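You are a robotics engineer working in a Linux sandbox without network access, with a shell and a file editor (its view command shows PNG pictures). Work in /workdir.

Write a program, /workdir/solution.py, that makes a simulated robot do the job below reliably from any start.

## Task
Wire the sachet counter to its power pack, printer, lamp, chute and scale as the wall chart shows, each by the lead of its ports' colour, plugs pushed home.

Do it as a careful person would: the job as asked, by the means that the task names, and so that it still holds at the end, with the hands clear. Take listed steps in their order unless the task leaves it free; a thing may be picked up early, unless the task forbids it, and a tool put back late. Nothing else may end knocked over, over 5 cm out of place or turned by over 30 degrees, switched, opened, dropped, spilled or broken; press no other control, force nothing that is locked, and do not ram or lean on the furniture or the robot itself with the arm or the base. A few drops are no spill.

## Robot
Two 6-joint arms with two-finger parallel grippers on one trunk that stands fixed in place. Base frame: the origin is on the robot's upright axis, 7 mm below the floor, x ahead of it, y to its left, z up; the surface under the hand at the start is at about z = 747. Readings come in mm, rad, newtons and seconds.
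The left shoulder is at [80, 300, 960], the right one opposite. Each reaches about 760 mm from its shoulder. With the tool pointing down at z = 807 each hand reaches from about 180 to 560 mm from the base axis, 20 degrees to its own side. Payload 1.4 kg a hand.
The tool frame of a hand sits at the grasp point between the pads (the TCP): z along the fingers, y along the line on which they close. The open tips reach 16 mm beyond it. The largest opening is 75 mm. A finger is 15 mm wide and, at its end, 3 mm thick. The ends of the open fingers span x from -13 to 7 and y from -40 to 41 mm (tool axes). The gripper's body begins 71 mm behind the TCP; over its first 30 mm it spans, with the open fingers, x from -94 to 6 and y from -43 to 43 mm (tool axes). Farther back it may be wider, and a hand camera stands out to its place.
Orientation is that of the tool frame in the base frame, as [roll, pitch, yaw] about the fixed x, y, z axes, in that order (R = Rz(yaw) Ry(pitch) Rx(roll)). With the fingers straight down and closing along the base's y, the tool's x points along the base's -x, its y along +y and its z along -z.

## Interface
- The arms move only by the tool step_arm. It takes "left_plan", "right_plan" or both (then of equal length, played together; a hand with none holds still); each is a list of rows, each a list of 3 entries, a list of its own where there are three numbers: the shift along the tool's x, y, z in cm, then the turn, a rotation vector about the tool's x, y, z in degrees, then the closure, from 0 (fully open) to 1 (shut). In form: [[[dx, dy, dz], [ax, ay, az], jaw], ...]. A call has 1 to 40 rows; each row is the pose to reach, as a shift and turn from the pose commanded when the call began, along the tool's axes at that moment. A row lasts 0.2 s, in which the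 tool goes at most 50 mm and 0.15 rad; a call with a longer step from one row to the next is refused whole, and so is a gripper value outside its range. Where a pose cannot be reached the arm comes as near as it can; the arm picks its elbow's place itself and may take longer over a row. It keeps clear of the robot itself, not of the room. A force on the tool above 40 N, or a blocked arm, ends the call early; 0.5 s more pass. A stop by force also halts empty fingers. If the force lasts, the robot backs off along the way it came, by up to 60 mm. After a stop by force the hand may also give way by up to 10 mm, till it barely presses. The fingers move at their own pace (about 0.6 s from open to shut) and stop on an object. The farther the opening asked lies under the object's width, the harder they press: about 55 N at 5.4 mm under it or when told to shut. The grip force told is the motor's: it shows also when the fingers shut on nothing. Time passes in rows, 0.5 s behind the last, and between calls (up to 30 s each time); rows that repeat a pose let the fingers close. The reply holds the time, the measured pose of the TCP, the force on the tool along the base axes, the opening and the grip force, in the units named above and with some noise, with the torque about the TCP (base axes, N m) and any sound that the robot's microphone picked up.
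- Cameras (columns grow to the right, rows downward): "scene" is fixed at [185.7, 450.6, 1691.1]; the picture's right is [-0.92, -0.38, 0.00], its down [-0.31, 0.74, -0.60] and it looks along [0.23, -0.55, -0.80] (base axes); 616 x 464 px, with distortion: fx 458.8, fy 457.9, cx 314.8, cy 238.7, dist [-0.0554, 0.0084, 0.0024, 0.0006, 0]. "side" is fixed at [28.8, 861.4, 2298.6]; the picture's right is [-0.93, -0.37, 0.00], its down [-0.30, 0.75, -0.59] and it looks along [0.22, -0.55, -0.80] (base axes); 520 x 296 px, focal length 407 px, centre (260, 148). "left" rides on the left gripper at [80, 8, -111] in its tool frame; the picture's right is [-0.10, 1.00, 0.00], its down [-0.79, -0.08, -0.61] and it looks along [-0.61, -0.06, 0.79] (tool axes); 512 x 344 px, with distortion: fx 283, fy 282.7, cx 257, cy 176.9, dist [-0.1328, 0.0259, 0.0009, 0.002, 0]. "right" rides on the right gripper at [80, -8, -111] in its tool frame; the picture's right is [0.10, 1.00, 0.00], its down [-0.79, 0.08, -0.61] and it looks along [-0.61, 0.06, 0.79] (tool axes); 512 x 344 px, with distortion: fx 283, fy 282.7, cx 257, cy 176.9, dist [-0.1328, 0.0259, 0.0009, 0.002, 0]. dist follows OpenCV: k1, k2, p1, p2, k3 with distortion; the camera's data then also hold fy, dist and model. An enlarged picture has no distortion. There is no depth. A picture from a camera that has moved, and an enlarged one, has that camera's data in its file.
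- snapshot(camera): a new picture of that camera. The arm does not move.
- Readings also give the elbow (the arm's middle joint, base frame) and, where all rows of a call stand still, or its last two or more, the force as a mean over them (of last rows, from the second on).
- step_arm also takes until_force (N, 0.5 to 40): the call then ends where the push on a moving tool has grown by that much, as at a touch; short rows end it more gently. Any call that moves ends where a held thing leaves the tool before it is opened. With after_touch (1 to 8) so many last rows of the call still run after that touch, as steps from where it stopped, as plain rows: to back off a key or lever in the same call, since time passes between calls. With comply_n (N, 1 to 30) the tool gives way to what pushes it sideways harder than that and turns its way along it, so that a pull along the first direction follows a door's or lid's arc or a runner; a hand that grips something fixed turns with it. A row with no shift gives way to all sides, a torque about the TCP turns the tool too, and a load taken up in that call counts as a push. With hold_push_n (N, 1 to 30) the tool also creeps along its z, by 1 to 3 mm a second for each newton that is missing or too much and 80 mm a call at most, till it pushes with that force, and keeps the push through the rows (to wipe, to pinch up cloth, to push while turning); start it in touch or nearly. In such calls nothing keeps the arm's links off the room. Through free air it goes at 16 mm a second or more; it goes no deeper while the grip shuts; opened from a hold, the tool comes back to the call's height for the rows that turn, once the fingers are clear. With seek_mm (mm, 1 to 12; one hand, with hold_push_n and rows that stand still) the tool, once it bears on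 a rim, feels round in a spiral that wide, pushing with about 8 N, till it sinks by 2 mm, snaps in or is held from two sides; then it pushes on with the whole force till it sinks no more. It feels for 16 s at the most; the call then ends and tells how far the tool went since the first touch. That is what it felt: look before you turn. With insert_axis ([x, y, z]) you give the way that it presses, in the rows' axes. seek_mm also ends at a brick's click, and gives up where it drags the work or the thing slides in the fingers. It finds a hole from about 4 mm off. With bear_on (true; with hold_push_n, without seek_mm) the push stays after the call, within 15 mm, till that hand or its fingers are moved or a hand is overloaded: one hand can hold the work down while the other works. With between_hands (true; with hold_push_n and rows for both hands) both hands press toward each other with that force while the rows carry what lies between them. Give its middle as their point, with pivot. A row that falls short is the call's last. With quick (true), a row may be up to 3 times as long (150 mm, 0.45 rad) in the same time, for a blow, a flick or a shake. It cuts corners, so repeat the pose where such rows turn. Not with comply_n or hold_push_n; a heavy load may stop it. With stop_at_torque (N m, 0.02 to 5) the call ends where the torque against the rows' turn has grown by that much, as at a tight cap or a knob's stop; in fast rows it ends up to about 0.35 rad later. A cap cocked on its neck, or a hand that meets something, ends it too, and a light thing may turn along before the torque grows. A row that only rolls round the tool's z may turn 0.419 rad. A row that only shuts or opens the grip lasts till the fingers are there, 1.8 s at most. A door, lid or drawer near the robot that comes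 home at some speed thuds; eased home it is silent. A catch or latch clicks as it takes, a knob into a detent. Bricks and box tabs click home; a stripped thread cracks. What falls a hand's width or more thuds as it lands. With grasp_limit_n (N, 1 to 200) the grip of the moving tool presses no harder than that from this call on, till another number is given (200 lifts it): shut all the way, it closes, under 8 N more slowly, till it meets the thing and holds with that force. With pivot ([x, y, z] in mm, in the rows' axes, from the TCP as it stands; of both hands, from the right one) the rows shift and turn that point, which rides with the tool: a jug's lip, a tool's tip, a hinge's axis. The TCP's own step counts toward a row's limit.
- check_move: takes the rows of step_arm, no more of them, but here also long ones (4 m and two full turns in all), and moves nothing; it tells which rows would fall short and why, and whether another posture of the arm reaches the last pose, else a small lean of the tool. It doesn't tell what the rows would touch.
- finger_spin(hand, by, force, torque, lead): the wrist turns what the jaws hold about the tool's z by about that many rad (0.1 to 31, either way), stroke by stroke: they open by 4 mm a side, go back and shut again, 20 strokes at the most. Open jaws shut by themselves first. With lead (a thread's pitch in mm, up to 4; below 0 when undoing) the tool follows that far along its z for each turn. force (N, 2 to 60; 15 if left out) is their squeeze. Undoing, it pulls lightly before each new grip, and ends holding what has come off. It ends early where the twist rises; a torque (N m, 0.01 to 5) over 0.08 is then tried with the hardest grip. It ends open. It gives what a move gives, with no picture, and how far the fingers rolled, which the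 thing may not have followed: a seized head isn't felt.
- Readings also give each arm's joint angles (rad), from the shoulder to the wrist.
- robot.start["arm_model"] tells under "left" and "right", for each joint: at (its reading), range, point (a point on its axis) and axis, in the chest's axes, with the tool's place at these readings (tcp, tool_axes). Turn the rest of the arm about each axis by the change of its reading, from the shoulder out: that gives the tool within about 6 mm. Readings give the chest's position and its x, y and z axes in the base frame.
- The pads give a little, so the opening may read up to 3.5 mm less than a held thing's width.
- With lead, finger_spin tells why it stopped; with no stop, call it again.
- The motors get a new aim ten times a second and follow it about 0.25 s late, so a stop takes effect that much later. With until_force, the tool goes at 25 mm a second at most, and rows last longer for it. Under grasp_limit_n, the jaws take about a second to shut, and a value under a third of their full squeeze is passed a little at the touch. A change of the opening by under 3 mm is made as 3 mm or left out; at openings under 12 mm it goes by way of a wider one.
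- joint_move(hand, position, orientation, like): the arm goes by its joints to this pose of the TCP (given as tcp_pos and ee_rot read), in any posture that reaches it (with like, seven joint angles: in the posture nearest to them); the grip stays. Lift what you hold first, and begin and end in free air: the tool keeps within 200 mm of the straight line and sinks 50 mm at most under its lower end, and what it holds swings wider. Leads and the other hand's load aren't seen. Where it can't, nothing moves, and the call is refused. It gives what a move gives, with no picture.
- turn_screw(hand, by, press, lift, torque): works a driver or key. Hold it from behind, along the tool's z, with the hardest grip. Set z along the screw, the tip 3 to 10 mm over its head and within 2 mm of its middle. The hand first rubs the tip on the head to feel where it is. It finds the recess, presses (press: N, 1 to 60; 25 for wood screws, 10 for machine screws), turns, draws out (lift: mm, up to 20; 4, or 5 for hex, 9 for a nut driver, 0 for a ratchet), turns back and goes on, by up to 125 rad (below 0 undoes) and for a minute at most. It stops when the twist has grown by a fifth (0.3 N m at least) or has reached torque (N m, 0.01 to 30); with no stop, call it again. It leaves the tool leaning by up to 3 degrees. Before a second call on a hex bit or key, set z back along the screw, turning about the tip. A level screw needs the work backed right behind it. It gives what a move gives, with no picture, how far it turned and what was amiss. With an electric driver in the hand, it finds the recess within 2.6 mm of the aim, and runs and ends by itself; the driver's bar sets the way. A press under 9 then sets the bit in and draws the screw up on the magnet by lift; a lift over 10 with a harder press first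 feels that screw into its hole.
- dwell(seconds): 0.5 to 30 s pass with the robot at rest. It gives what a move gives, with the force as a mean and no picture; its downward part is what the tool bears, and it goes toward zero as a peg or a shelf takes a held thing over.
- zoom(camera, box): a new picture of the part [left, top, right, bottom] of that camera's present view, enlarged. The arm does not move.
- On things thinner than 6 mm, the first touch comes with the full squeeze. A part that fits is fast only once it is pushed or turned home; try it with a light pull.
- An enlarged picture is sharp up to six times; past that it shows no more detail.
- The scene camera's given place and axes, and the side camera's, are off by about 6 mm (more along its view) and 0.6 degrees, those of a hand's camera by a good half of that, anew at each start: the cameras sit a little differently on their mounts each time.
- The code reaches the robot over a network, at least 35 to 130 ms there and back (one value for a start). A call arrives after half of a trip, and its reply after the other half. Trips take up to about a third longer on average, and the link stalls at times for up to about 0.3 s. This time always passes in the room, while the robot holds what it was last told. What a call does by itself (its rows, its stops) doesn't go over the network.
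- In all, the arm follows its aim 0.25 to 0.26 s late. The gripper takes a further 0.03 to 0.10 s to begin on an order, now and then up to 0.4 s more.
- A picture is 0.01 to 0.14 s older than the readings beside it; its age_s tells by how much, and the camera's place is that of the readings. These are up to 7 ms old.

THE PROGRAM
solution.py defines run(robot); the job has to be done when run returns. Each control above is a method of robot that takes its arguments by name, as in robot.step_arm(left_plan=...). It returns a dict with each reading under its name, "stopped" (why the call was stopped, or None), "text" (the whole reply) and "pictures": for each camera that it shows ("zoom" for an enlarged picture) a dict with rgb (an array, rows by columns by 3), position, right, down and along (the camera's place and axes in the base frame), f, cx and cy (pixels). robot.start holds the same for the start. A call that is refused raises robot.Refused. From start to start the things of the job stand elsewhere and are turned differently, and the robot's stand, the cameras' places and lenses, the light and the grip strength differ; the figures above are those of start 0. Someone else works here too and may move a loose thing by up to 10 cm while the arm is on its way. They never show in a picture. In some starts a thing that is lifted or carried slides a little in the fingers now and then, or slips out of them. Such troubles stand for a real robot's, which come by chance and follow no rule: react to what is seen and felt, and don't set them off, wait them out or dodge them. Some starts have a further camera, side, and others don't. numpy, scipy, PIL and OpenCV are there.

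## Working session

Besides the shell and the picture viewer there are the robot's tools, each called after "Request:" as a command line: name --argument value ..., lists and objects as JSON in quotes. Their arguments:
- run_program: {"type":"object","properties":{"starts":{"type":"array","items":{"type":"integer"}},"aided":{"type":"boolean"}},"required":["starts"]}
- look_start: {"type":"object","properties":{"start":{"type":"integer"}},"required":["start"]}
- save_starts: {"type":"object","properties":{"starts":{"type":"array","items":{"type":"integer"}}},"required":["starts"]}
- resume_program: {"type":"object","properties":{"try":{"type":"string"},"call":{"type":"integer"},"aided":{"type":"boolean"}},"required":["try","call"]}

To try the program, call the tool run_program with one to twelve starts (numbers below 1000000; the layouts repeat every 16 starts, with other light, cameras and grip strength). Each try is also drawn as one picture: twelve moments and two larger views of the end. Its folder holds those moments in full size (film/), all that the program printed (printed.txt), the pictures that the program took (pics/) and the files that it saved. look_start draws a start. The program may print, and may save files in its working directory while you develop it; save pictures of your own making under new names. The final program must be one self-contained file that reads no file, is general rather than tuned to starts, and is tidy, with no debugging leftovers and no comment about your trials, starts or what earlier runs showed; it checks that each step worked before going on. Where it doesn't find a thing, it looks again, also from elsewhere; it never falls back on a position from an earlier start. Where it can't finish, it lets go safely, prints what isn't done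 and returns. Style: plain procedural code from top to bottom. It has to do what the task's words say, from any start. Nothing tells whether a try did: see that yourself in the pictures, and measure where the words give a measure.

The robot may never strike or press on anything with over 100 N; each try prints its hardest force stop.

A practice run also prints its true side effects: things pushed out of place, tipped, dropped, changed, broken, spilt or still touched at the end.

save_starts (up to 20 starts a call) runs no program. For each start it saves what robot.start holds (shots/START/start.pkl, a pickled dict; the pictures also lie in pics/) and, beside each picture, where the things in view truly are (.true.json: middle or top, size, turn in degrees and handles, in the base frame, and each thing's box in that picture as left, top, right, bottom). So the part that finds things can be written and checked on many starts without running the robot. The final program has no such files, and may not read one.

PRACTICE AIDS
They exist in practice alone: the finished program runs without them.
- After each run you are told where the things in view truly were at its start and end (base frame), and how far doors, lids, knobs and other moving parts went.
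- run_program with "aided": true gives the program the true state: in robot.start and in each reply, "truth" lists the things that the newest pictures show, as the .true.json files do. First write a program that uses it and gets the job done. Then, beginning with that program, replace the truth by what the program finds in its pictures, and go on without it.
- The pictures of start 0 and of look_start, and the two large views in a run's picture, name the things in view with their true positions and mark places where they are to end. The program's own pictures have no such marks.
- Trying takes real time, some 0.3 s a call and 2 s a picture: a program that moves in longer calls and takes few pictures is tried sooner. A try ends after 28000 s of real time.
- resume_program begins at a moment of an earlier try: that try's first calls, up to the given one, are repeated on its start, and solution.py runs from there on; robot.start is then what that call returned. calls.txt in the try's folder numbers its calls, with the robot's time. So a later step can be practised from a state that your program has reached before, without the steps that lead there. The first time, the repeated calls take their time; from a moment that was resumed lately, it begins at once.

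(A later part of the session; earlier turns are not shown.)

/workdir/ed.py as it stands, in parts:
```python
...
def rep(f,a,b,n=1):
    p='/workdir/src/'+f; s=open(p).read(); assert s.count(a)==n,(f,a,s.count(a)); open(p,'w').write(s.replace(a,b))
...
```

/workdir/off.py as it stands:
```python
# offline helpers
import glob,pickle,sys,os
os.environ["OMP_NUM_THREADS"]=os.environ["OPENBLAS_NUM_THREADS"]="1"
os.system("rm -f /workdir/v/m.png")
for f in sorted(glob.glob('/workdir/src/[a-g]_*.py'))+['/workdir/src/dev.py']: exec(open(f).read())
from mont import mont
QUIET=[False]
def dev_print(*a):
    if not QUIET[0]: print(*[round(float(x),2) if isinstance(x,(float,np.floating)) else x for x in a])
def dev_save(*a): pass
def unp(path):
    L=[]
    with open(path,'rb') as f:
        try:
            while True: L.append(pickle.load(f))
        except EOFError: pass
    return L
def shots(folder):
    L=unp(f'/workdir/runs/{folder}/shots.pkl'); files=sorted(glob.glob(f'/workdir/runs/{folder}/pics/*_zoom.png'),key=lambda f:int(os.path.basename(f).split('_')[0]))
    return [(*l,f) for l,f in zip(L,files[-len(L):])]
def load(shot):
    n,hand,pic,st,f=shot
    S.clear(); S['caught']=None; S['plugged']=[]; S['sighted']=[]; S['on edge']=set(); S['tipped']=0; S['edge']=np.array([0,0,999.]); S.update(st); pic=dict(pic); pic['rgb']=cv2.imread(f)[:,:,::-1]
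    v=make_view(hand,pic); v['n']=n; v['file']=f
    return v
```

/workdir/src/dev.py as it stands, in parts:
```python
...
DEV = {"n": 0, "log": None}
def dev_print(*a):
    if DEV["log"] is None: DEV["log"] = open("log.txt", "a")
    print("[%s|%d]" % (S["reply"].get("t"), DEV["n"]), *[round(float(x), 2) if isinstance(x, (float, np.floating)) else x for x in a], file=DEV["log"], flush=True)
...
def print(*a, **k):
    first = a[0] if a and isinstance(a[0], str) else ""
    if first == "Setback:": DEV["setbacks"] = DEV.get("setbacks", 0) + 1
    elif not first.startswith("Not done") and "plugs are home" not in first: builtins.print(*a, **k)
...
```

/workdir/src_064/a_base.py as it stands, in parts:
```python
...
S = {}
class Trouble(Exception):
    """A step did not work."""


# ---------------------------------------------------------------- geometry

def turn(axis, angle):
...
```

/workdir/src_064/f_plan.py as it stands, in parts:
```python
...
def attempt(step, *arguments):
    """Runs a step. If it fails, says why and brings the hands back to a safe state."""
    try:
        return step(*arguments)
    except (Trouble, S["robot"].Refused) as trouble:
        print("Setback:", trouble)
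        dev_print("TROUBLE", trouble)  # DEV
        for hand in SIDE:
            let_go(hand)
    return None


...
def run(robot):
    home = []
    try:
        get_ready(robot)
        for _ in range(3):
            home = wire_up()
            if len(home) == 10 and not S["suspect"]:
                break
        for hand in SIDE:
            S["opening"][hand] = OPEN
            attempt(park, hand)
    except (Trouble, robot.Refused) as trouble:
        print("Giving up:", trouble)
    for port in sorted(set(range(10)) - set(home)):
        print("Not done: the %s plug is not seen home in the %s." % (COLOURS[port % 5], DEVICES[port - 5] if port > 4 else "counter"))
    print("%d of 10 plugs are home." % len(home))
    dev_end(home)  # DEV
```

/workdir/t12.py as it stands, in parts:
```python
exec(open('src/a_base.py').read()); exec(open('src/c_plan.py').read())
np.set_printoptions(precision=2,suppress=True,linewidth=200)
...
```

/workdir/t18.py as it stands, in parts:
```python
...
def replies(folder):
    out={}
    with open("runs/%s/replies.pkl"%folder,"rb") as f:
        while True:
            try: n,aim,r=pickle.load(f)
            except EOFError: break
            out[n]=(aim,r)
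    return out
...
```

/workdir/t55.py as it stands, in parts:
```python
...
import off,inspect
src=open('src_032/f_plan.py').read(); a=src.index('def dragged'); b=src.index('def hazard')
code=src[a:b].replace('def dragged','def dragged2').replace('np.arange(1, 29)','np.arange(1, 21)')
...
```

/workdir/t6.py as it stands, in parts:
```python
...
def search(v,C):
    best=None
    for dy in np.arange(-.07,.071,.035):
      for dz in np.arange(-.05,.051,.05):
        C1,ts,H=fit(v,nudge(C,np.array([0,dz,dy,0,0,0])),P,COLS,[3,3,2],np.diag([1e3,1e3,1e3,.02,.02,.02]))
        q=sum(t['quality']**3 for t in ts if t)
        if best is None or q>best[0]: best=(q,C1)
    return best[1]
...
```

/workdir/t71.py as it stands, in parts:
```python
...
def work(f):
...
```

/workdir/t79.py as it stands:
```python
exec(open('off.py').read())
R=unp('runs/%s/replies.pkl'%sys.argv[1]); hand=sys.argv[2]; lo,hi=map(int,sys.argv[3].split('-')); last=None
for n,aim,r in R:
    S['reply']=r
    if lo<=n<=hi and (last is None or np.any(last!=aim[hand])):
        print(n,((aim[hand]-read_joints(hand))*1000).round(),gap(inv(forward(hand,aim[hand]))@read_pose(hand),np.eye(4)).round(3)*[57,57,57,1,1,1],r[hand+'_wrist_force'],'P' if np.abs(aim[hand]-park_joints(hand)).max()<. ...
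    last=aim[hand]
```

Request:
run_program --starts '[5003,5019,5012,5005,4999,5000,5001,5002,5004,5006,5007,5008]'

```text
start 5003: the program ran to its end; ended at 1155 s after 998 calls; force stops 0; side effects: none; picture: runs/064_start5003/film.png
truly, at the start (base frame, mm): black lead middle [384.0, 93.0, 746.0]; black plug middle [364.0, 287.0, 749.0], turned -18.0 degrees; black plug middle [351.0, -115.0, 750.0], turned 157.0 degrees; white lead middle [438.0, 28.0, 745.0]; white plug middle [438.0, 221.0, 750.0], turned -29.0 degrees; white plug middle [419.0, -183.0, 749.0], turned 162.0 degrees; yellow lead middle [281.0, -45.0, 745.0]; yellow plug middle [254.0, 169.0, 749.0], turned -11.0 degrees; yellow plug middle [312.0, -260.0, 749.0], turned -170.0 degrees; red lead middle [503.0, -73.0, 745.0]; red plug middle [506.0, 145.0, 749.0], turned -1.0 degrees; red plug middle [501.0, -291.0, 749.0], turned 178.0 degrees; blue lead middle [380.0, -7.0, 746.0]; blue plug middle [408.0, 208.0, 750.0], turned -12.0 degrees; blue plug middle [374.0, -224.0, 749.0], turned -180.0 degrees; large check weight middle [511.0, 410.0, 775.0], turned 2.0 degrees
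truly, at the end (base frame, mm): black lead middle [412.0, 206.0, 762.0]; black plug middle [505.0, 322.0, 782.0], turned -88.0 degrees; black plug middle [512.0, 124.0, 783.0], turned -88.0 degrees; white lead middle [411.0, 126.0, 760.0]; white plug middle [508.0, 219.0, 783.0], turned -89.0 degrees; white plug middle [513.0, 74.0, 782.0], turned -88.0 degrees; yellow lead middle [409.0, -67.0, 762.0]; yellow plug middle [517.0, 24.0, 783.0], turned -88.0 degrees; yellow plug middle [523.0, -146.0, 783.0], turned -88.0 degrees; red lead middle [418.0, -129.0, 760.0]; red plug middle [519.0, -26.0, 783.0], turned -88.0 degrees; red plug middle [526.0, -233.0, 783.0], turned -88.0 degrees; blue lead middle [432.0, -212.0, 765.0]; blue plug middle [520.0, -76.0, 782.0], turned -88.0 degrees; blue plug middle [529.0, -351.0, 782.0], turned -88.0 degrees; large check weight middle [511.0, 410.0, 775.0], turned 2.0 degrees
home 10 plugged 10 setbacks 0

start 5019: the program ran to its end; ended at 1063 s after 889 calls; force stops 0; side effects: none; picture: runs/064_start5019/film.png
truly, at the start (base frame, mm): black lead middle [384.0, 93.0, 746.0]; black plug middle [364.0, 287.0, 749.0], turned -18.0 degrees; black plug middle [351.0, -115.0, 750.0], turned 157.0 degrees; white lead middle [438.0, 28.0, 745.0]; white plug middle [438.0, 221.0, 750.0], turned -29.0 degrees; white plug middle [419.0, -183.0, 749.0], turned 162.0 degrees; yellow lead middle [281.0, -45.0, 745.0]; yellow plug middle [254.0, 169.0, 749.0], turned -11.0 degrees; yellow plug middle [312.0, -260.0, 749.0], turned -170.0 degrees; red lead middle [503.0, -73.0, 745.0]; red plug middle [506.0, 145.0, 749.0], turned -1.0 degrees; red plug middle [501.0, -291.0, 749.0], turned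 178.0 degrees; blue lead middle [380.0, -7.0, 746.0]; blue plug middle [408.0, 208.0, 750.0], turned -12.0 degrees; blue plug middle [374.0, -224.0, 749.0], turned -180.0 degrees; large check weight middle [511.0, 410.0, 775.0], turned 2.0 degrees
truly, at the end (base frame, mm): black lead middle [411.0, 206.0, 762.0]; black plug middle [505.0, 322.0, 782.0], turned -88.0 degrees; black plug middle [512.0, 124.0, 783.0], turned -88.0 degrees; white lead middle [411.0, 124.0, 761.0]; white plug middle [508.0, 219.0, 783.0], turned -89.0 degrees; white plug middle [513.0, 74.0, 782.0], turned -88.0 degrees; yellow lead middle [409.0, -66.0, 763.0]; yellow plug middle [517.0, 24.0, 783.0], turned -88.0 degrees; yellow plug middle [523.0, -146.0, 783.0], turned -88.0 degrees; red lead middle [417.0, -134.0, 761.0]; red plug middle [519.0, -26.0, 783.0], turned -88.0 degrees; red plug middle [526.0, -233.0, 783.0], turned -88.0 degrees; blue lead middle [432.0, -211.0, 765.0]; blue plug middle [520.0, -76.0, 783.0], turned -88.0 degrees; blue plug middle [529.0, -350.0, 783.0], turned -88.0 degrees; large check weight middle [511.0, 410.0, 775.0], turned 2.0 degrees
home 10 plugged 10 setbacks 0

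start 5012: the program ran to its end; ended at 1289 s after 1039 calls; force stops 0; side effects: none; picture: runs/064_start5012/film.png
truly, at the start (base frame, mm): black lead middle [275.0, 197.0, 739.0]; black plug middle [337.0, 383.0, 743.0], turned -54.0 degrees; black plug middle [296.0, -15.0, 743.0], turned -174.0 degrees; white lead middle [426.0, 105.0, 742.0]; white plug middle [369.0, 289.0, 743.0], turned 48.0 degrees; white plug middle [413.0, -107.0, 743.0], turned -180.0 degrees; yellow lead middle [196.0, -22.0, 738.0]; yellow plug middle [250.0, 186.0, 743.0], turned -8.0 degrees; yellow plug middle [221.0, -216.0, 743.0], turned -129.0 degrees; red lead middle [438.0, 47.0, 740.0]; red plug middle [462.0, 262.0, 743.0], turned -13.0 degrees; red plug middle [455.0, -169.0, 743.0], turned -168.0 degrees; blue lead middle [447.0, 134.0, 739.0]; blue plug middle [405.0, 347.0, 743.0], turned 13.0 degrees; blue plug middle [462.0, -81.0, 743.0], turned 174.0 degrees
truly, at the end (base frame, mm): black lead middle [358.0, 266.0, 758.0]; black plug middle [456.0, 375.0, 777.0], turned -87.0 degrees; black plug middle [468.0, 177.0, 777.0], turned -87.0 degrees; white lead middle [356.0, 197.0, 755.0]; white plug middle [462.0, 272.0, 776.0], turned -87.0 degrees; white plug middle [471.0, 127.0, 776.0], turned -87.0 degrees; yellow lead middle [371.0, -8.0, 756.0]; yellow plug middle [476.0, 78.0, 777.0], turned -87.0 degrees; yellow plug middle [487.0, -92.0, 777.0], turned -86.0 degrees; red lead middle [381.0, -78.0, 754.0]; red plug middle [479.0, 28.0, 777.0], turned -87.0 degrees; red plug middle [492.0, -179.0, 777.0], turned -86.0 degrees; blue lead middle [398.0, -166.0, 759.0]; blue plug middle [482.0, -23.0, 777.0], turned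 -86.0 degrees; blue plug middle [498.0, -297.0, 776.0], turned -87.0 degrees; large check weight middle [460.0, 463.0, 769.0], turned 3.0 degrees
home 10 plugged 10 setbacks 1

start 5005: the program ran to its end; ended at 900 s after 749 calls; force stops 0; side effects: none; picture: runs/064_start5005/film.png
truly, at the start (base frame, mm): black lead middle [317.0, 108.0, 739.0]; black plug middle [268.0, 310.0, 743.0], turned 28.0 degrees; black plug middle [315.0, -105.0, 743.0], turned -177.0 degrees; white lead middle [382.0, 210.0, 739.0]; white plug middle [305.0, 409.0, 743.0], turned 17.0 degrees; white plug middle [402.0, 6.0, 743.0], turned 164.0 degrees; yellow lead middle [272.0, 1.0, 739.0]; yellow plug middle [227.0, 214.0, 743.0], turned 8.0 degrees; yellow plug middle [306.0, -214.0, 743.0], turned -171.0 degrees; red lead middle [439.0, 50.0, 739.0]; red plug middle [418.0, 266.0, 743.0], turned 14.0 degrees; red plug middle [434.0, -168.0, 743.0], turned -179.0 degrees; blue lead middle [343.0, -3.0, 739.0]; blue plug middle [341.0, 211.0, 743.0], turned 2.0 degrees; blue plug middle [413.0, -196.0, 743.0], turned -137.0 degrees
truly, at the end (base frame, mm): black lead middle [339.0, 300.0, 758.0]; black plug middle [432.0, 410.0, 776.0], turned -84.0 degrees; black plug middle [454.0, 213.0, 778.0], turned -84.0 degrees; white lead middle [341.0, 227.0, 756.0]; white plug middle [443.0, 308.0, 776.0], turned -84.0 degrees; white plug middle [458.0, 163.0, 777.0], turned -83.0 degrees; yellow lead middle [366.0, 20.0, 756.0]; yellow plug middle [467.0, 114.0, 777.0], turned -84.0 degrees; yellow plug middle [485.0, -55.0, 777.0], turned -84.0 degrees; red lead middle [379.0, -48.0, 755.0]; red plug middle [472.0, 64.0, 777.0], turned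 -84.0 degrees; red plug middle [495.0, -141.0, 777.0], turned -84.0 degrees; blue lead middle [399.0, -132.0, 760.0]; blue plug middle [477.0, 14.0, 777.0], turned -83.0 degrees; blue plug middle [507.0, -259.0, 776.0], turned -84.0 degrees; large check weight middle [432.0, 499.0, 769.0], turned 6.0 degrees
home 10 plugged 10 setbacks 0

start 4999: the program ran to its end; ended at 1242 s after 1047 calls; force stops 0; side effects: none; picture: runs/064_start4999/film.png
truly, at the start (base frame, mm): black lead middle [423.0, 242.0, 753.0]; black plug middle [415.0, 429.0, 755.0], turned 53.0 degrees; black plug middle [317.0, 62.0, 755.0], turned 142.0 degrees; white lead middle [394.0, 228.0, 752.0]; white plug middle [376.0, 422.0, 755.0], turned -21.0 degrees; white plug middle [450.0, 38.0, 755.0], turned -174.0 degrees; yellow lead middle [246.0, 99.0, 751.0]; yellow plug middle [291.0, 270.0, 755.0], turned -64.0 degrees; yellow plug middle [350.0, -77.0, 755.0], turned -126.0 degrees; red lead middle [493.0, 92.0, 751.0]; red plug middle [494.0, 308.0, 755.0], turned -4.0 degrees; red plug middle [548.0, -115.0, 755.0], turned -153.0 degrees; blue lead middle [375.0, 150.0, 751.0]; blue plug middle [289.0, 341.0, 755.0], turned 43.0 degrees; blue plug middle [433.0, -53.0, 755.0], turned -142.0 degrees; large check weight middle [457.0, 573.0, 780.0], turned 9.0 degrees
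truly, at the end (base frame, mm): black lead middle [373.0, 374.0, 768.0]; black plug middle [461.0, 485.0, 788.0], turned -81.0 degrees; black plug middle [491.0, 289.0, 788.0], turned -81.0 degrees; white lead middle [378.0, 308.0, 766.0]; white plug middle [476.0, 383.0, 788.0], turned -82.0 degrees; white plug middle [498.0, 240.0, 788.0], turned -81.0 degrees; yellow lead middle [412.0, 91.0, 767.0]; yellow plug middle [508.0, 191.0, 788.0], turned -82.0 degrees; yellow plug middle [534.0, 23.0, 788.0], turned -81.0 degrees; red lead middle [430.0, 17.0, 767.0]; red plug middle [516.0, 141.0, 788.0], turned -81.0 degrees; red plug middle [547.0, -63.0, 788.0], turned -82.0 degrees; blue lead middle [461.0, -70.0, 774.0]; blue plug middle [523.0, 92.0, 788.0], turned -81.0 degrees; blue plug middle [564.0, -180.0, 788.0], turned -82.0 degrees; large check weight middle [457.0, 573.0, 780.0], turned 9.0 degrees
home 10 plugged 10 setbacks 1

start 5000: the program ran to its end; ended at 1261 s after 1078 calls; force stops 1, the hardest at 40 N; side effects: none; picture: runs/064_start5000/film.png
truly, at the start (base frame, mm): black lead middle [398.0, 79.0, 742.0]; black plug middle [350.0, 282.0, 745.0], turned 43.0 degrees; black plug middle [396.0, -135.0, 745.0], turned 174.0 degrees; white lead middle [383.0, 79.0, 741.0]; white plug middle [396.0, 294.0, 745.0], turned -3.0 degrees; white plug middle [371.0, -136.0, 745.0], turned 177.0 degrees; yellow lead middle [218.0, -87.0, 742.0]; yellow plug middle [269.0, 107.0, 745.0], turned -38.0 degrees; yellow plug middle [289.0, -280.0, 745.0], turned -152.0 degrees; red lead middle [451.0, -81.0, 742.0]; red plug middle [438.0, 136.0, 745.0], turned 0.0 degrees; red plug middle [432.0, -293.0, 745.0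], turned 158.0 degrees; blue lead middle [381.0, -59.0, 744.0]; blue plug middle [328.0, 112.0, 746.0], turned 61.0 degrees; blue plug middle [382.0, -265.0, 745.0], turned -162.0 degrees; large check weight middle [420.0, 395.0, 771.0], turned 7.0 degrees
truly, at the end (base frame, mm): black lead middle [333.0, 216.0, 757.0]; black plug middle [421.0, 307.0, 779.0], turned -83.0 degrees; black plug middle [445.0, 110.0, 779.0], turned -83.0 degrees; white lead middle [339.0, 149.0, 757.0]; white plug middle [434.0, 205.0, 779.0], turned -84.0 degrees; white plug middle [451.0, 61.0, 778.0], turned -83.0 degrees; yellow lead middle [363.0, -91.0, 757.0]; yellow plug middle [460.0, 11.0, 779.0], turned -83.0 degrees; yellow plug middle [480.0, -158.0, 779.0], turned -83.0 degrees; red lead middle [374.0, -153.0, 757.0]; red plug middle [466.0, -39.0, 779.0], turned -83.0 degrees; red plug middle [490.0, -244.0, 779.0], turned -83.0 degrees; blue lead middle [399.0, -243.0, 764.0]; blue plug middle [471.0, -88.0, 778.0], turned -83.0 degrees; blue plug middle [504.0, -361.0, 779.0], turned -83.0 degrees; large check weight middle [420.0, 395.0, 771.0], turned 7.0 degrees
home 10 plugged 10 setbacks 2

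start 5001: the program ran to its end; ended at 1226 s after 1028 calls; force stops 0; side effects: none; picture: runs/064_start5001/film.png
truly, at the start (base frame, mm): black lead middle [373.0, 165.0, 738.0]; black plug middle [377.0, 362.0, 742.0], turned 36.0 degrees; black plug middle [297.0, -33.0, 742.0], turned 162.0 degrees; white lead middle [398.0, 125.0, 740.0]; white plug middle [448.0, 331.0, 742.0], turned -12.0 degrees; white plug middle [427.0, -74.0, 742.0], turned -138.0 degrees; yellow lead middle [283.0, 36.0, 738.0]; yellow plug middle [305.0, 247.0, 742.0], turned -8.0 degrees; yellow plug middle [357.0, -152.0, 742.0], turned -134.0 degrees; red lead middle [485.0, 174.0, 739.0]; red plug middle [482.0, 388.0, 742.0], turned 1.0 degrees; red plug middle [429.0, -29.0, 742.0], turned 152.0 degrees; blue lead middle [489.0, 42.0, 738.0]; blue plug middle [468.0, 258.0, 742.0], turned 6.0 degrees; blue plug middle [510.0, -175.0, 742.0], turned -174.0 degrees; large check weight middle [476.0, 524.0, 768.0], turned 6.0 degrees
truly, at the end (base frame, mm): black lead middle [381.0, 329.0, 757.0]; black plug middle [475.0, 436.0, 776.0], turned -84.0 degrees; black plug middle [495.0, 238.0, 777.0], turned -85.0 degrees; white lead middle [382.0, 256.0, 755.0]; white plug middle [485.0, 333.0, 776.0], turned -85.0 degrees; white plug middle [499.0, 188.0, 776.0], turned -83.0 degrees; yellow lead middle [406.0, 42.0, 755.0]; yellow plug middle [507.0, 139.0, 775.0], turned -85.0 degrees; yellow plug middle [523.0, -30.0, 776.0], turned -84.0 degrees; red lead middle [417.0, -20.0, 755.0]; red plug middle [512.0, 89.0, 776.0], turned -85.0 degrees; red plug middle [532.0, -117.0, 776.0], turned -84.0 degrees; blue lead middle [437.0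, -106.0, 757.0]; blue plug middle [516.0, 40.0, 776.0], turned -84.0 degrees; blue plug middle [543.0, -234.0, 776.0], turned -85.0 degrees; large check weight middle [476.0, 524.0, 768.0], turned 6.0 degrees
home 10 plugged 10 setbacks 0

start 5002: the program ran to its end; ended at 1157 s after 982 calls; force stops 1, the hardest at 40 N; side effects: none; picture: runs/064_start5002/film.png
truly, at the start (base frame, mm): black lead middle [276.0, 40.0, 736.0]; black plug middle [308.0, 248.0, 737.0], turned -15.0 degrees; black plug middle [330.0, -157.0, 738.0], turned -142.0 degrees; white lead middle [460.0, 3.0, 734.0]; white plug middle [481.0, 214.0, 737.0], turned 18.0 degrees; white plug middle [459.0, -211.0, 737.0], turned -171.0 degrees; yellow lead middle [269.0, 5.0, 733.0]; yellow plug middle [268.0, 220.0, 737.0], turned -12.0 degrees; yellow plug middle [267.0, -210.0, 737.0], turned 170.0 degrees; red lead middle [440.0, 142.0, 733.0]; red plug middle [413.0, 355.0, 737.0], turned 16.0 degrees; red plug middle [408.0, -70.0, 737.0], turned 161.0 degrees; blue lead middle [358.0, -20.0, 733.0]; blue plug middle [368.0, 197.0, 737.0], turned -3.0 degrees; blue plug middle [348.0, -237.0, 737.0], turned 177.0 degrees
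truly, at the end (base frame, mm): black lead middle [401.0, 287.0, 751.0]; black plug middle [511.0, 380.0, 771.0], turned -93.0 degrees; black plug middle [500.0, 182.0, 771.0], turned -93.0 degrees; white lead middle [395.0, 204.0, 749.0]; white plug middle [505.0, 277.0, 771.0], turned -93.0 degrees; white plug middle [497.0, 132.0, 771.0], turned -93.0 degrees; yellow lead middle [382.0, 6.0, 750.0]; yellow plug middle [497.0, 82.0, 771.0], turned -93.0 degrees; yellow plug middle [488.0, -87.0, 771.0], turned -93.0 degrees; red lead middle [384.0, -76.0, 754.0]; red plug middle [494.0, 32.0, 771.0], turned 88.0 degrees; red plug middle [483.0, -174.0, 771.0], turned 87.0 degrees; blue lead middle [392.0, -147.0, 748.0]; blue plug middle [491.0, -18.0, 770.0], turned -92.0 degrees; blue plug middle [476.0, -292.0, 771.0], turned -93.0 degrees; large check weight middle [525.0, 467.0, 763.0], turned -3.0 degrees
home 10 plugged 10 setbacks 1

start 5004: the program ran to its end; ended at 1220 s after 1015 calls; force stops 0; side effects: none; picture: runs/064_start5004/film.png
truly, at the start (base frame, mm): black lead middle [342.0, 70.0, 749.0]; black plug middle [375.0, 283.0, 752.0], turned -9.0 degrees; black plug middle [308.0, -143.0, 752.0], turned 171.0 degrees; white lead middle [406.0, -111.0, 748.0]; white plug middle [390.0, 103.0, 752.0], turned 8.0 degrees; white plug middle [387.0, -325.0, 752.0], turned 171.0 degrees; yellow lead middle [270.0, -100.0, 748.0]; yellow plug middle [269.0, 115.0, 752.0], turned -12.0 degrees; yellow plug middle [293.0, -314.0, 752.0], turned 178.0 degrees; red lead middle [452.0, -95.0, 748.0]; red plug middle [431.0, 116.0, 752.0], turned 27.0 degrees; red plug middle [409.0, -304.0, 752.0], turned 161.0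 degrees; blue lead middle [348.0, -20.0, 750.0]; blue plug middle [306.0, 181.0, 752.0], turned 22.0 degrees; blue plug middle [347.0, -230.0, 752.0], turned 174.0 degrees; large check weight middle [461.0, 370.0, 777.0], turned 3.0 degrees
truly, at the end (base frame, mm): black lead middle [358.0, 175.0, 767.0]; black plug middle [456.0, 282.0, 785.0], turned -87.0 degrees; black plug middle [467.0, 84.0, 785.0], turned -87.0 degrees; white lead middle [355.0, 107.0, 763.0]; white plug middle [461.0, 179.0, 785.0], turned -87.0 degrees; white plug middle [469.0, 35.0, 785.0], turned -87.0 degrees; yellow lead middle [368.0, -104.0, 765.0]; yellow plug middle [474.0, -15.0, 786.0], turned -87.0 degrees; yellow plug middle [483.0, -185.0, 785.0], turned -87.0 degrees; red lead middle [394.0, -173.0, 761.0]; red plug middle [477.0, -65.0, 785.0], turned -87.0 degrees; red plug middle [487.0, -272.0, 785.0], turned -87.0 degrees; blue lead middle [405.0, -243.0, 764.0]; blue plug middle [479.0, -115.0, 785.0], turned -87.0 degrees; blue plug middle [493.0, -390.0, 785.0], turned -87.0 degrees; large check weight middle [461.0, 370.0, 777.0], turned 3.0 degrees
home 10 plugged 10 setbacks 3

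start 5006: the program ran to its end; ended at 1301 s after 1125 calls; force stops 0; side effects: none; picture: runs/064_start5006/film.png
truly, at the start (base frame, mm): black lead middle [405.0, 67.0, 749.0]; black plug middle [353.0, 261.0, 751.0], turned -23.0 degrees; black plug middle [416.0, -135.0, 751.0], turned 157.0 degrees; white lead middle [348.0, -17.0, 747.0]; white plug middle [366.0, 198.0, 751.0], turned -5.0 degrees; white plug middle [334.0, -232.0, 751.0], turned 177.0 degrees; yellow lead middle [308.0, -97.0, 747.0]; yellow plug middle [284.0, 119.0, 751.0], turned 9.0 degrees; yellow plug middle [328.0, -315.0, 751.0], turned -174.0 degrees; red lead middle [440.0, -95.0, 747.0]; red plug middle [479.0, 118.0, 751.0], turned -10.0 degrees; red plug middle [359.0, -293.0, 751.0], turned 145.0 degrees; blue lead middle [346.0, -70.0, 749.0]; blue plug middle [315.0, 129.0, 752.0], turned 29.0 degrees; blue plug middle [244.0, -235.0, 751.0], turned 117.0 degrees; large check weight middle [530.0, 343.0, 776.0], turned -9.0 degrees
truly, at the end (base frame, mm): black lead middle [390.0, 156.0, 764.0]; black plug middle [507.0, 258.0, 784.0], turned -99.0 degrees; black plug middle [477.0, 62.0, 784.0], turned -99.0 degrees; white lead middle [374.0, 109.0, 763.0]; white plug middle [491.0, 156.0, 784.0], turned -100.0 degrees; white plug middle [469.0, 13.0, 784.0], turned -99.0 degrees; yellow lead middle [348.0, -92.0, 764.0]; yellow plug middle [463.0, -37.0, 784.0], turned -99.0 degrees; yellow plug middle [437.0, -205.0, 784.0], turned -98.0 degrees; red lead middle [337.0, -170.0, 762.0]; red plug middle [456.0, -86.0, 784.0], turned -99.0 degrees; red plug middle [424.0, -291.0, 784.0], turned -99.0 degrees; blue lead middle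 [335.0, -258.0, 767.0]; blue plug middle [447.0, -136.0, 784.0], turned -98.0 degrees; blue plug middle [405.0, -407.0, 785.0], turned -99.0 degrees; large check weight middle [530.0, 343.0, 776.0], turned -9.0 degrees
home 10 plugged 10 setbacks 0

start 5007: the program ran to its end; ended at 1070 s after 920 calls; force stops 0; side effects: none; picture: runs/064_start5007/film.png
truly, at the start (base frame, mm): black lead middle [319.0, 50.0, 750.0]; black plug middle [342.0, 263.0, 752.0], turned -2.0 degrees; black plug middle [328.0, -162.0, 752.0], turned -163.0 degrees; white lead middle [405.0, -115.0, 748.0]; white plug middle [366.0, 94.0, 752.0], turned 11.0 degrees; white plug middle [377.0, -320.0, 752.0], turned 157.0 degrees; yellow lead middle [246.0, -88.0, 748.0]; yellow plug middle [282.0, 119.0, 752.0], turned -28.0 degrees; yellow plug middle [303.0, -290.0, 752.0], turned -142.0 degrees; red lead middle [454.0, -89.0, 748.0]; red plug middle [430.0, 127.0, 752.0], turned 6.0 degrees; red plug middle [452.0, -305.0, 752.0], turned 171.0 degrees; blue lead middle [325.0, -53.0, 749.0]; blue plug middle [286.0, 160.0, 754.0], turned 14.0 degrees; blue plug middle [342.0, -270.0, 752.0], turned -179.0 degrees; large check weight middle [464.0, 374.0, 777.0], turned 3.0 degrees
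truly, at the end (base frame, mm): black lead middle [361.0, 176.0, 765.0]; black plug middle [459.0, 286.0, 785.0], turned -87.0 degrees; black plug middle [470.0, 88.0, 785.0], turned -87.0 degrees; white lead middle [358.0, 103.0, 764.0]; white plug middle [464.0, 183.0, 785.0], turned -88.0 degrees; white plug middle [472.0, 38.0, 785.0], turned -86.0 degrees; yellow lead middle [371.0, -100.0, 765.0]; yellow plug middle [477.0, -12.0, 786.0], turned -87.0 degrees; yellow plug middle [486.0, -182.0, 786.0], turned -87.0 degrees; red lead middle [381.0, -174.0, 764.0]; red plug middle [480.0, -62.0, 785.0], turned -87.0 degrees; red plug middle [491.0, -269.0, 785.0], turned -87.0 degrees; blue lead middle [396.0, -254.0, 769.0]; blue plug middle [482.0, -112.0, 785.0], turned -87.0 degrees; blue plug middle [496.0, -386.0, 785.0], turned -88.0 degrees; large check weight middle [464.0, 374.0, 777.0], turned 3.0 degrees
home 10 plugged 10 setbacks 0

start 5008: the program ran to its end; ended at 1295 s after 1105 calls; force stops 0; side effects: none; picture: runs/064_start5008/film.png
truly, at the start (base frame, mm): black lead middle [291.0, 24.0, 750.0]; black plug middle [366.0, 216.0, 753.0], turned -2.0 degrees; black plug middle [212.0, -173.0, 753.0], turned 161.0 degrees; white lead middle [375.0, 27.0, 749.0]; white plug middle [389.0, 238.0, 753.0], turned 11.0 degrees; white plug middle [320.0, -181.0, 753.0], turned 169.0 degrees; yellow lead middle [230.0, -98.0, 750.0]; yellow plug middle [274.0, 112.0, 753.0], turned 3.0 degrees; yellow plug middle [181.0, -308.0, 753.0], turned 180.0 degrees; red lead middle [397.0, -138.0, 749.0]; red plug middle [445.0, 74.0, 753.0], turned -13.0 degrees; red plug middle [375.0, -354.0, 753.0], turned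 -180.0 degrees; blue lead middle [286.0, -120.0, 749.0]; blue plug middle [343.0, 85.0, 753.0], turned -8.0 degrees; blue plug middle [281.0, -327.0, 753.0], turned -162.0 degrees; large check weight middle [531.0, 323.0, 779.0], turned -12.0 degrees
truly, at the end (base frame, mm): black lead middle [391.0, 177.0, 767.0]; black plug middle [503.0, 238.0, 787.0], turned -101.0 degrees; black plug middle [464.0, 45.0, 787.0], turned -102.0 degrees; white lead middle [362.0, 95.0, 765.0]; white plug middle [482.0, 138.0, 787.0], turned -104.0 degrees; white plug middle [454.0, -4.0, 787.0], turned -102.0 degrees; yellow lead middle [321.0, -117.0, 767.0]; yellow plug middle [446.0, -54.0, 787.0], turned -102.0 degrees; yellow plug middle [412.0, -220.0, 787.0], turned -102.0 degrees; red lead middle [313.0, -184.0, 765.0]; red plug middle [436.0, -103.0, 787.0], turned -102.0 degrees; red plug middle [394.0, -306.0, 787.0], turned -102.0 degrees; blue lead middle [306.0, -269.0, 769.0]; blue plug middle [425.0, -152.0, 787.0], turned -101.0 degrees; blue plug middle [370.0, -421.0, 787.0], turned -103.0 degrees; large check weight middle [531.0, 323.0, 779.0], turned -12.0 degrees
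home 10 plugged 10 setbacks 1
```

```bash
cd /workdir; for d in runs/064_*; do echo "== $d moves $(grep -c MOVE $d/log.txt) held $(grep -c '  held' $d/log.txt)"; grep -E "TROUBLE|>>|draw out|bend" $d/log.txt | grep -v "\['heard: snap'\]" | cut -c1-150; done; cat t62.py | head -30
```

```text
== runs/064_start4999 moves 21 held 11
[113.6|101] TROUBLE the red lead does not lie as it seemed to
== runs/064_start5000 moves 21 held 12
[960.6|808]    >> ['stopped in row 1 (left hand): the force on the tool passed its limit at 40 N (the readings are from after the stop); the commanded
[960.6|808] TROUBLE the fingers do not hold the white lead
[1003.6|845] TROUBLE the white plug lies flat after all
== runs/064_start5001 moves 20 held 10
== runs/064_start5002 moves 18 held 11
[172.7|156]    >> ['stopped in row 1 (left hand): the force on the tool passed its limit at 40 N (the readings are from after the stop); the commanded
[172.7|156] TROUBLE the fingers do not hold the white lead
== runs/064_start5003 moves 19 held 12
== runs/064_start5004 moves 21 held 10
[655.2|543] TROUBLE the blue plug is not where it was expected
[687.5|571] TROUBLE no room to take the blue lead
[718.9|600] TROUBLE the blue plug is not where it was expected
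== runs/064_start5005 moves 13 held 11
== runs/064_start5006 moves 22 held 14
== runs/064_start5007 moves 17 held 12
== runs/064_start5008 moves 20 held 17
[760.5|640]    >> ['stopped in row 1 (right hand): the held thing left the tool; the commanded pose is now the measured one']
[760.5|640] TROUBLE the right arm did not get through
== runs/064_start5012 moves 20 held 13
[561.5|452] TROUBLE the white lead does not lie as it seemed to
== runs/064_start5019 moves 17 held 11
from off import *
import collections
A=collections.defaultdict(list)
for f in sorted(sum([glob.glob(f'runs/{r}_*') for r in sys.argv[1:]],[])):
    R=unp(f+'/replies.pkl'); cal=unp(f+'/shots.pkl')[-1][3]['cal']; S['cal']=cal; last={}
    for k,aim,r in R:
        for t in r.get('truth') or []:
            if t['name'].endswith('plug'):
                p=apply(inv(bench_in_base(cal)),t['centre'])
                if p[0]>-25 and abs(p[2])<12: last[t['name'][:3],abs(p[1])<120]=np.array(t['centre'])
    n=int(f.split('start')[1])
    for k,v in last.items(): A[n%16,k].append((f[5:8]+'/'+str(n),v,cal[0]))
H=collections.Counter()
for k,v in A.items():
    if len(v)<3: continue
    yaw=np.median([x[2] for x in v]); d=np.array([x[1][0]*np.cos(yaw)+x[1][1]*np.sin(yaw) for x in v]); d-=np.median(d)
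    for x,e in zip(v,d):
        H[round(e*2)/2]+=1
        if e<-1.3: print(x[0],k[1],round(e,1),end='; ')
print(); print(sorted(H.items()))
```

View /workdir/runs/064_start5002/film.png

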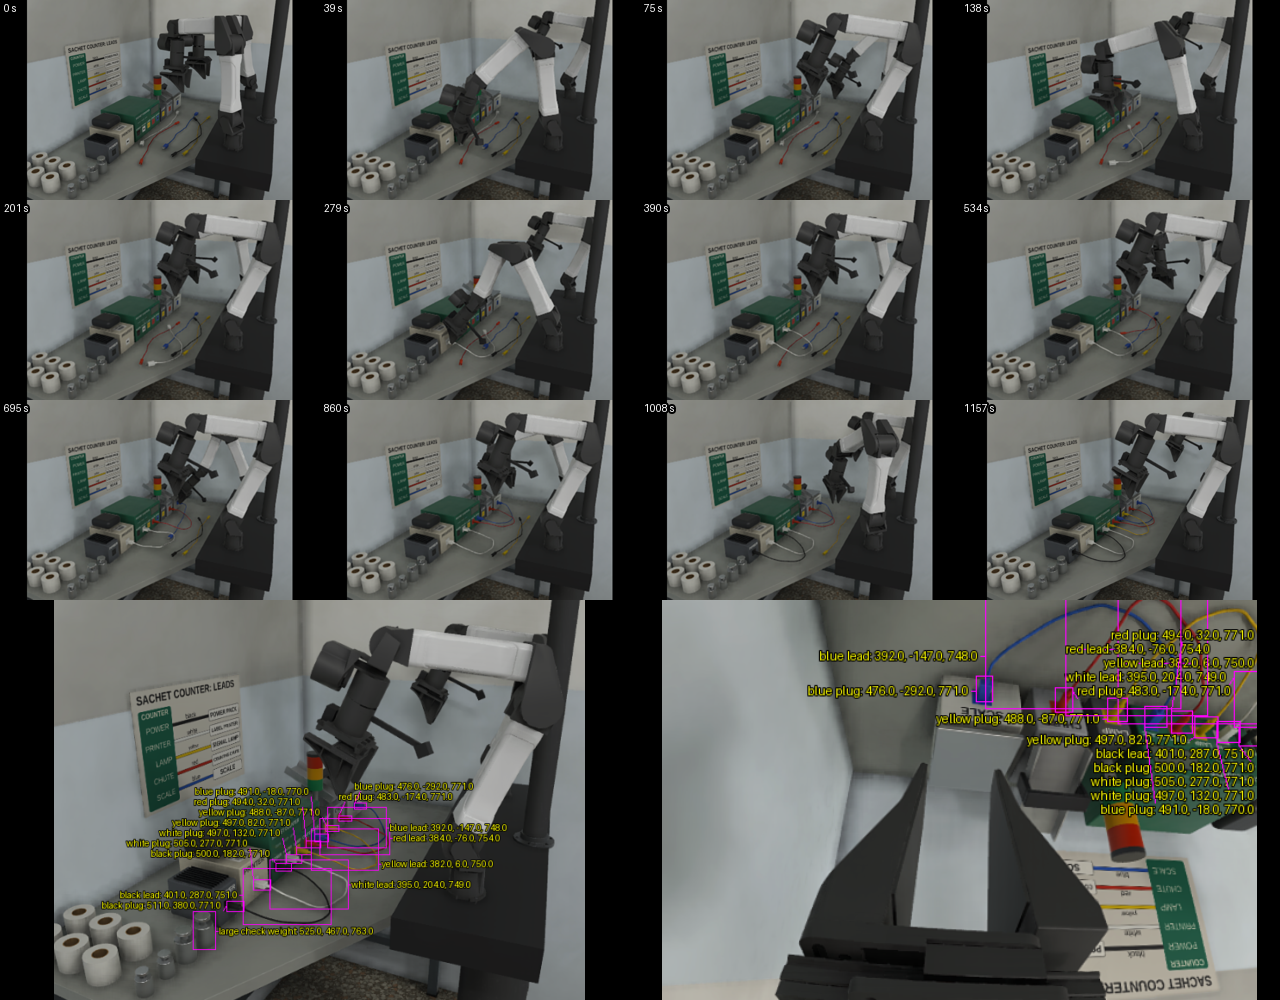

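```bash
cd /workdir; L() { awk -F'[|\\]]' -v a=$2 -v b=$3 '$2>=a && $2<=b' runs/$1/log.txt | grep -vE "  plug |  end " | sed 's/array//g' | cut -c1-170; }; L 064_start5002 135 158; L 064_start5000 785 810; L 064_start5008 625 641; L 064_start5004 535 543; L 064_start5004 592 600
```

```text
[150.0|141] MOVE left white 6 behind 0 [([-159.,  253.,   35.])] grip [ 0.7  0.  -0.7] 2 
[162.8|146]   again [0. 7. 4.] 19.27
[162.8|147]   fit white [ 0.04  1.19  3.58 -6.7   0.66  0.01] 1.61
[165.5|150]   fit white [ 0.84 -0.41  0.44 -0.03 -0.67  1.33] 1.71
[167.1|151]     steer [ 21.  56.   0. -33.  34.  30.] [ 23.  64.   3. -42.  35.  33.] [-0.13  1.55  0.57 -0.6  -0.56 -1.58]
[168.6|152]     steer [   0.   74.   33. -139.    0.  -13.] [  -4.   74.   32. -124.   -2.  -13.] [ 0.16  0.76  0.03 -3.38  0.02 -0.57]
[169.6|153]     steer [  0.  18.   0. -33.   0.   0.] [  0.  14.   4. -27.   2.  -0.] [ 0.27  0.18  0.09 -1.99  0.41  0.18]
[170.6|154]     steer [ -9.   0.  -0.  -8. -18.  -6.] [ -7.  -0.   0. -11. -13.  -6.] [-0.13 -0.27 -0.28  0.15  0.05  0.72]
[171.9|155]   down [-0.34 -0.19 -0.43 -0.05 -0.68 -0.01]
[172.7|156]    >> ['stopped in row 1 (left hand): the force on the tool passed its limit at 40 N (the readings are from after the stop); the commanded pose is now the mea
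[172.7|156]   shut 25.2 -1.29
[172.7|156] TROUBLE the fingers do not hold the white lead
[940.2|793] MOVE left white 1 behind 0 [([-124.,   71.,  -45.])] grip [ 0.7  0.  -0.7] 1 
[951.5|799]   again [-4.97  2.   -6.  ] 33.39
[951.5|800]   fit white [-0.    2.38  2.07 -4.61  0.79  0.03] 1.68
[954.2|803]   fit white [-0.68 -1.58  0.17 -0.04  0.54  1.26] 1.81
[956.0|804]     steer [   0.   46.   63. -144.   -7.   -6.] [   2.   45.   70. -148.   -8.   -8.] [ 0.07  0.04 -0.28 -2.44  1.67  0.61]
[957.0|805]     steer [ -3.  11.   0. -23.   0.   6.] [ -4.  13.   0. -25.   3.   7.] [-0.53 -0.31  0.17 -0.14  0.04 -0.3 ]
[958.4|806]     steer [  0.  67.   0. -62.   0.   0.] [  1.  64.  -0. -55.  -1.   1.] [-0.21  0.08  0.17 -1.09  0.74  0.02]
[959.8|807]   down [ 0.    0.25  0.11 -2.35  1.73  0.23]
[960.6|808]    >> ['stopped in row 1 (left hand): the force on the tool passed its limit at 40 N (the readings are from after the stop); the commanded pose is now the mea
[960.6|808]   shut 19.5 1.12
[960.6|808] TROUBLE the fingers do not hold the white lead
[737.1|627] MOVE right blue 4 behind 0 [([-155.,  -26.,   80.]), ([-170.,  -60.,   60.])] grip [ 0.  -0.4 -0.9] 69 
[752.0|633]   again [0. 4. 6.] 8.1
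[754.3|634]     steer [ -46.  144.    0. -159.    0.  -58.] [ -47.  143.   -2. -167.   -1.  -57.] [ 0.08  0.46 -0.14 -0.62 -0.67 -0.52]
[755.9|635]     steer [-15.  39.   0. -42.   0. -17.] [-16.  41.  -1. -45.  -0. -23.] [-0.16  0.46  0.14  0.83 -0.29 -0.74]
[757.0|636]   down [-0.14  0.51  0.08  0.02 -0.06  1.1 ]
[758.2|637]   shut 17.5 0.38
[760.5|640]    >> ['stopped in row 1 (right hand): the held thing left the tool; the commanded pose is now the measured one']
[760.5|640] TROUBLE the right arm did not get through
[643.0|537] MOVE right blue 9 behind 0 [([ -71., -332.,   20.])] grip [ 0.7  0.  -0.7] 0 
[655.2|542]   again [ 0. 11.  6.] 35.23
[655.2|543]   fit blue [-0.01  1.46  0.08 -4.69  0.92 -0.01] 0.41
[655.2|543]   fit blue [ -0.01   4.67  -2.25 -11.97  -1.29  -0.  ] 0.49
[655.2|543] TROUBLE the blue plug is not where it was expected
[706.3|594] MOVE right blue 9 behind 0 [([ -71., -333.,   20.])] grip [ 0.7  0.  -0.7] 29 
[718.9|599]   again [ 0. 12.  8.] 34.76
[718.9|600]   fit blue [-0.   -0.8   0.39 -5.86 -1.51 -0.  ] 0.32
[718.9|600]   fit blue [ -0.02   4.61  -1.98 -12.65  -1.11  -0.  ] 0.51
[718.9|600] TROUBLE the blue plug is not where it was expected
```

```bash
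cd /workdir; python3 t79.py 064_start5002 left 153-159 | cut -c1-150; python3 - <<'E'
exec(open('off.py').read())
for f,n in (('064_start5002',156),('064_start5000',808)):
    for k,aim,r in unp(f'runs/{f}/replies.pkl'):
        if n-1<=k<=n+1: print(k,r['left_wrist_force'],r['left_torque'],r['left_width'],r['left_gripper_force'])
import re
c=0;tot=0
for f in sorted(glob.glob('runs/0[2-6]*/log.txt')):
    L=open(f).read().split('\n')
    for i,l in enumerate(L):
        if '  shut' in l: tot+=1
        if 'passed its limit' in l: print(f[5:-8],re.search(r'row \d+.*? N',l)[0][:20],re.search(r'\d+ N',l)[0],L[i+1][12:40], [x for x in L[:i] if 'MOVE' in x][-1][14:50] if any('MOVE' in x for x in L[:i]) else '')
print(tot)
ims=[cv2.imread(f'runs/{f}/dbg/%04d_fit.jpg'%n)[:340,:500] for f,n in (('064_start5002',147),('064_start5002',150),('064_start5000',800),('064_start5000',803),('064_start5004',543),('064_start5004',600))]
cv2.imwrite('v/m.png',np.vstack([np.hstack(ims[:3]),np.hstack(ims[3:])]))
E
```

```text
153 [ -0.  16.  -4. -15.  -2.   0.] [-0.17  0.06  0.11 -0.7   1.22 -2.28] [-2.3, -0.4, 2.9] 
154 [ -6.   0.  -0.  -9. -14.  -6.] [-0.68  0.06  0.11  1.37  1.39 -0.62] [-0.7, -0.2, 0.3] 
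155 [ 4. 14.  3. 48. -5.  6.] [  1.31  -3.08  -1.31 -15.75  -6.64   0.77] [-0.7, 0.0, 4.2] 
157 [-0. -1. -1.  2.  2.  1.] [ 0.11  0.06  0.11  0.44 -0.1  -0.02] [0.0, 0.2, 0.0] 
159 [  1. -16.  -4.   6.   0.  -0.] [-0.4   0.68  0.34  5.47  2.65  1.39] [-0.6, 0.4, -1.9] 
155 [-0.7, 0.0, 4.2] [0.08, 0.01, 0.0] 29.0 0.0
156 [0.3, 1.0, -1.0] [-0.01, -0.05, -0.02] 25.2 4.1
157 [0.0, 0.2, 0.0] [0.03, -0.01, 0.03] 16.1 55.5
807 [-1.0, 0.6, 6.2] [-0.07, 0.08, -0.01] 29.1 0.0
808 [-1.1, -0.3, -1.3] [-0.03, -0.04, 0.03] 19.5 6.4
809 [-0.5, -0.3, -0.2] [0.0, -0.03, 0.0] 16.1 55.8
022_start3 row 2 (left hand): t 40 N ] TROUBLE the left arm did n MOVE left white 1 behind 176.0 [arra
022_start4 row 2 (right hand):  40 N TROUBLE the right arm did no VE right yellow 7 behind 0 [array([-
023_start9 row 2 (left hand): t 40 N ]   push 22 [ 3.39  0.93 -1. MOVE left white 1 behind 0 [array([-
028_start41 row 1 (left hand): t 40 N   shut 17.1 -0.79 VE left white 6 behind 0 [array([-50
028_start41 row 1 (left hand): t 59 N   plug black [-121.  234.] 1 VE left white 6 behind 0 [array([-50
028_start59 row 1 (left hand): t 40 N   shut 16.0 -2.06 VE left white 1 behind 0 [array([-11
031_start205 row 1 (right hand):  40 N   shut 11.5 2.57 VE right yellow 2 behind 0 [array([-
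032_start1010 row 1 (right hand):  40 N    shut 16.6 0.07 OVE right yellow 7 behind 0 [array([
041_start3000 row 1 (right hand):  40 N   shut 15.8 2.85 VE right blue 4 behind 0 [array([-15
041_start3003 row 1 (left hand): t 40 N   shut 15.6 0.33 VE left white 1 behind 0 [array([-19
041_start3008 row 1 (right hand):  40 N   shut 11.4 -1.22 VE right red 8 behind 0 [array([ -69
048_start3047 row 1 (left hand): t 40 N   shut 16.0 -0.54 VE left white 1 behind 0 [array([-10
062_start4011 row 1 (right hand):  40 N TROUBLE the right arm did no E right blue 4 behind 210.0 [array([
064_start5000 row 1 (left hand): t 40 N   shut 19.5 1.12 VE left white 1 behind 0 [array([-12
064_start5002 row 1 (left hand): t 40 N   shut 25.2 -1.29 VE left white 6 behind 0 [array([-15
2244
```

View /workdir/v/m.png

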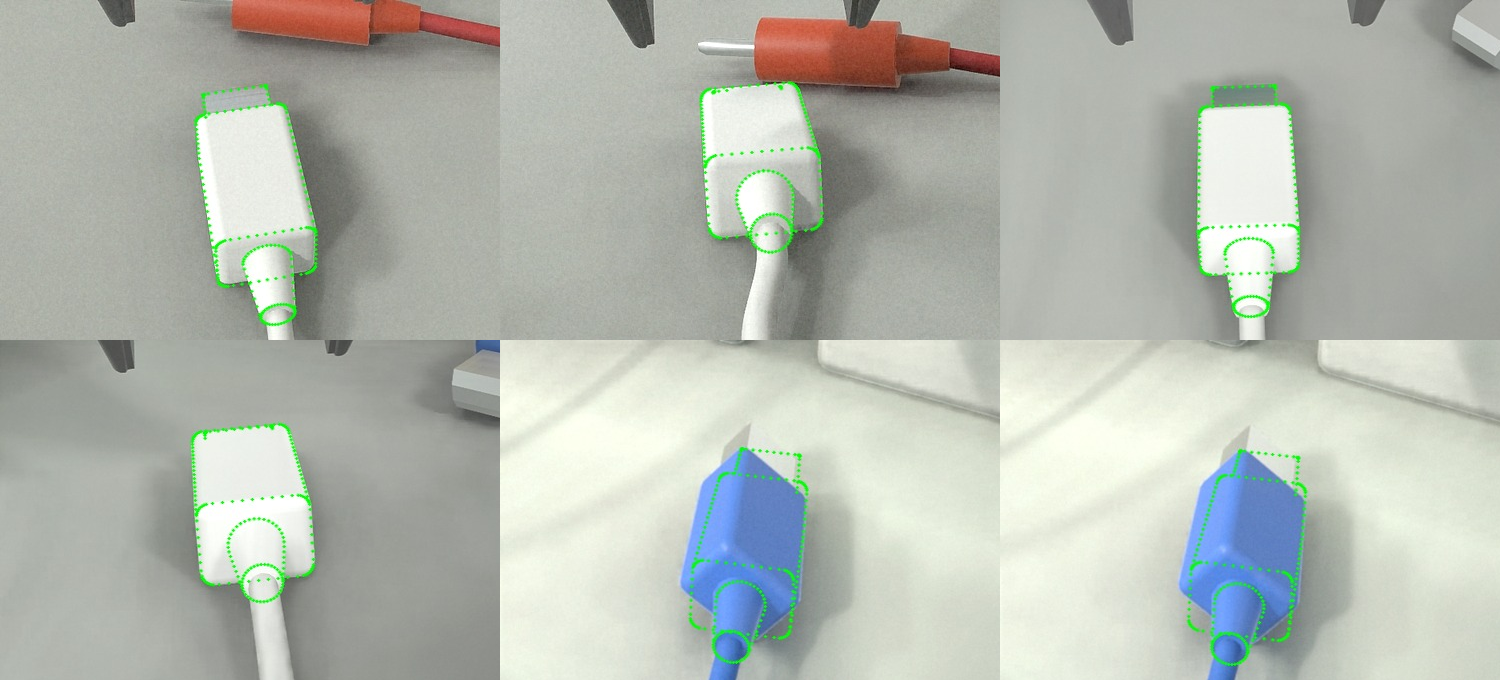

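```bash
cd /workdir; python3 - <<'E'
from ed import *
rep('a_base.py','''    """A step did not work."""
''','''    """A step did not work."""


SETBACKS = (Trouble, ValueError, IndexError, cv2.error)  # the latter come of pictures that show too little
''')
rep('f_plan.py','''    except (Trouble, S["robot"].Refused) as trouble:
        print("Setback:", trouble)
        dev_print("TROUBLE", trouble)  # DEV''','''    except (*SETBACKS, S["robot"].Refused) as trouble:
        print("Setback:", trouble)
        dev_print("TROUBLE", trouble, "" if isinstance(trouble, Trouble) else "BUG " + __import__("traceback").format_exc())  # DEV''')
rep('f_plan.py','''    except (Trouble, robot.Refused) as trouble:''','''    except (*SETBACKS, robot.Refused) as trouble:''')
E
cat > ck.sh <<'E'
#!/bin/bash
for d in runs/$1_*; do echo "== ${d#runs/} moves $(grep -c MOVE $d/log.txt) held $(grep -c '  held' $d/log.txt)"; grep -E "TROUBLE|>>|draw out|bend" $d/log.txt | grep -v "\['heard: snap'\]" | cut -c1-120 | head -${2:-8}; done
E
chmod +x ck.sh; python3 final.py; python3 lint.py; cat src/[a-f]_*.py src/dev.py > solution.py
```

```text
1895 lines; longest 139
unused set()
```

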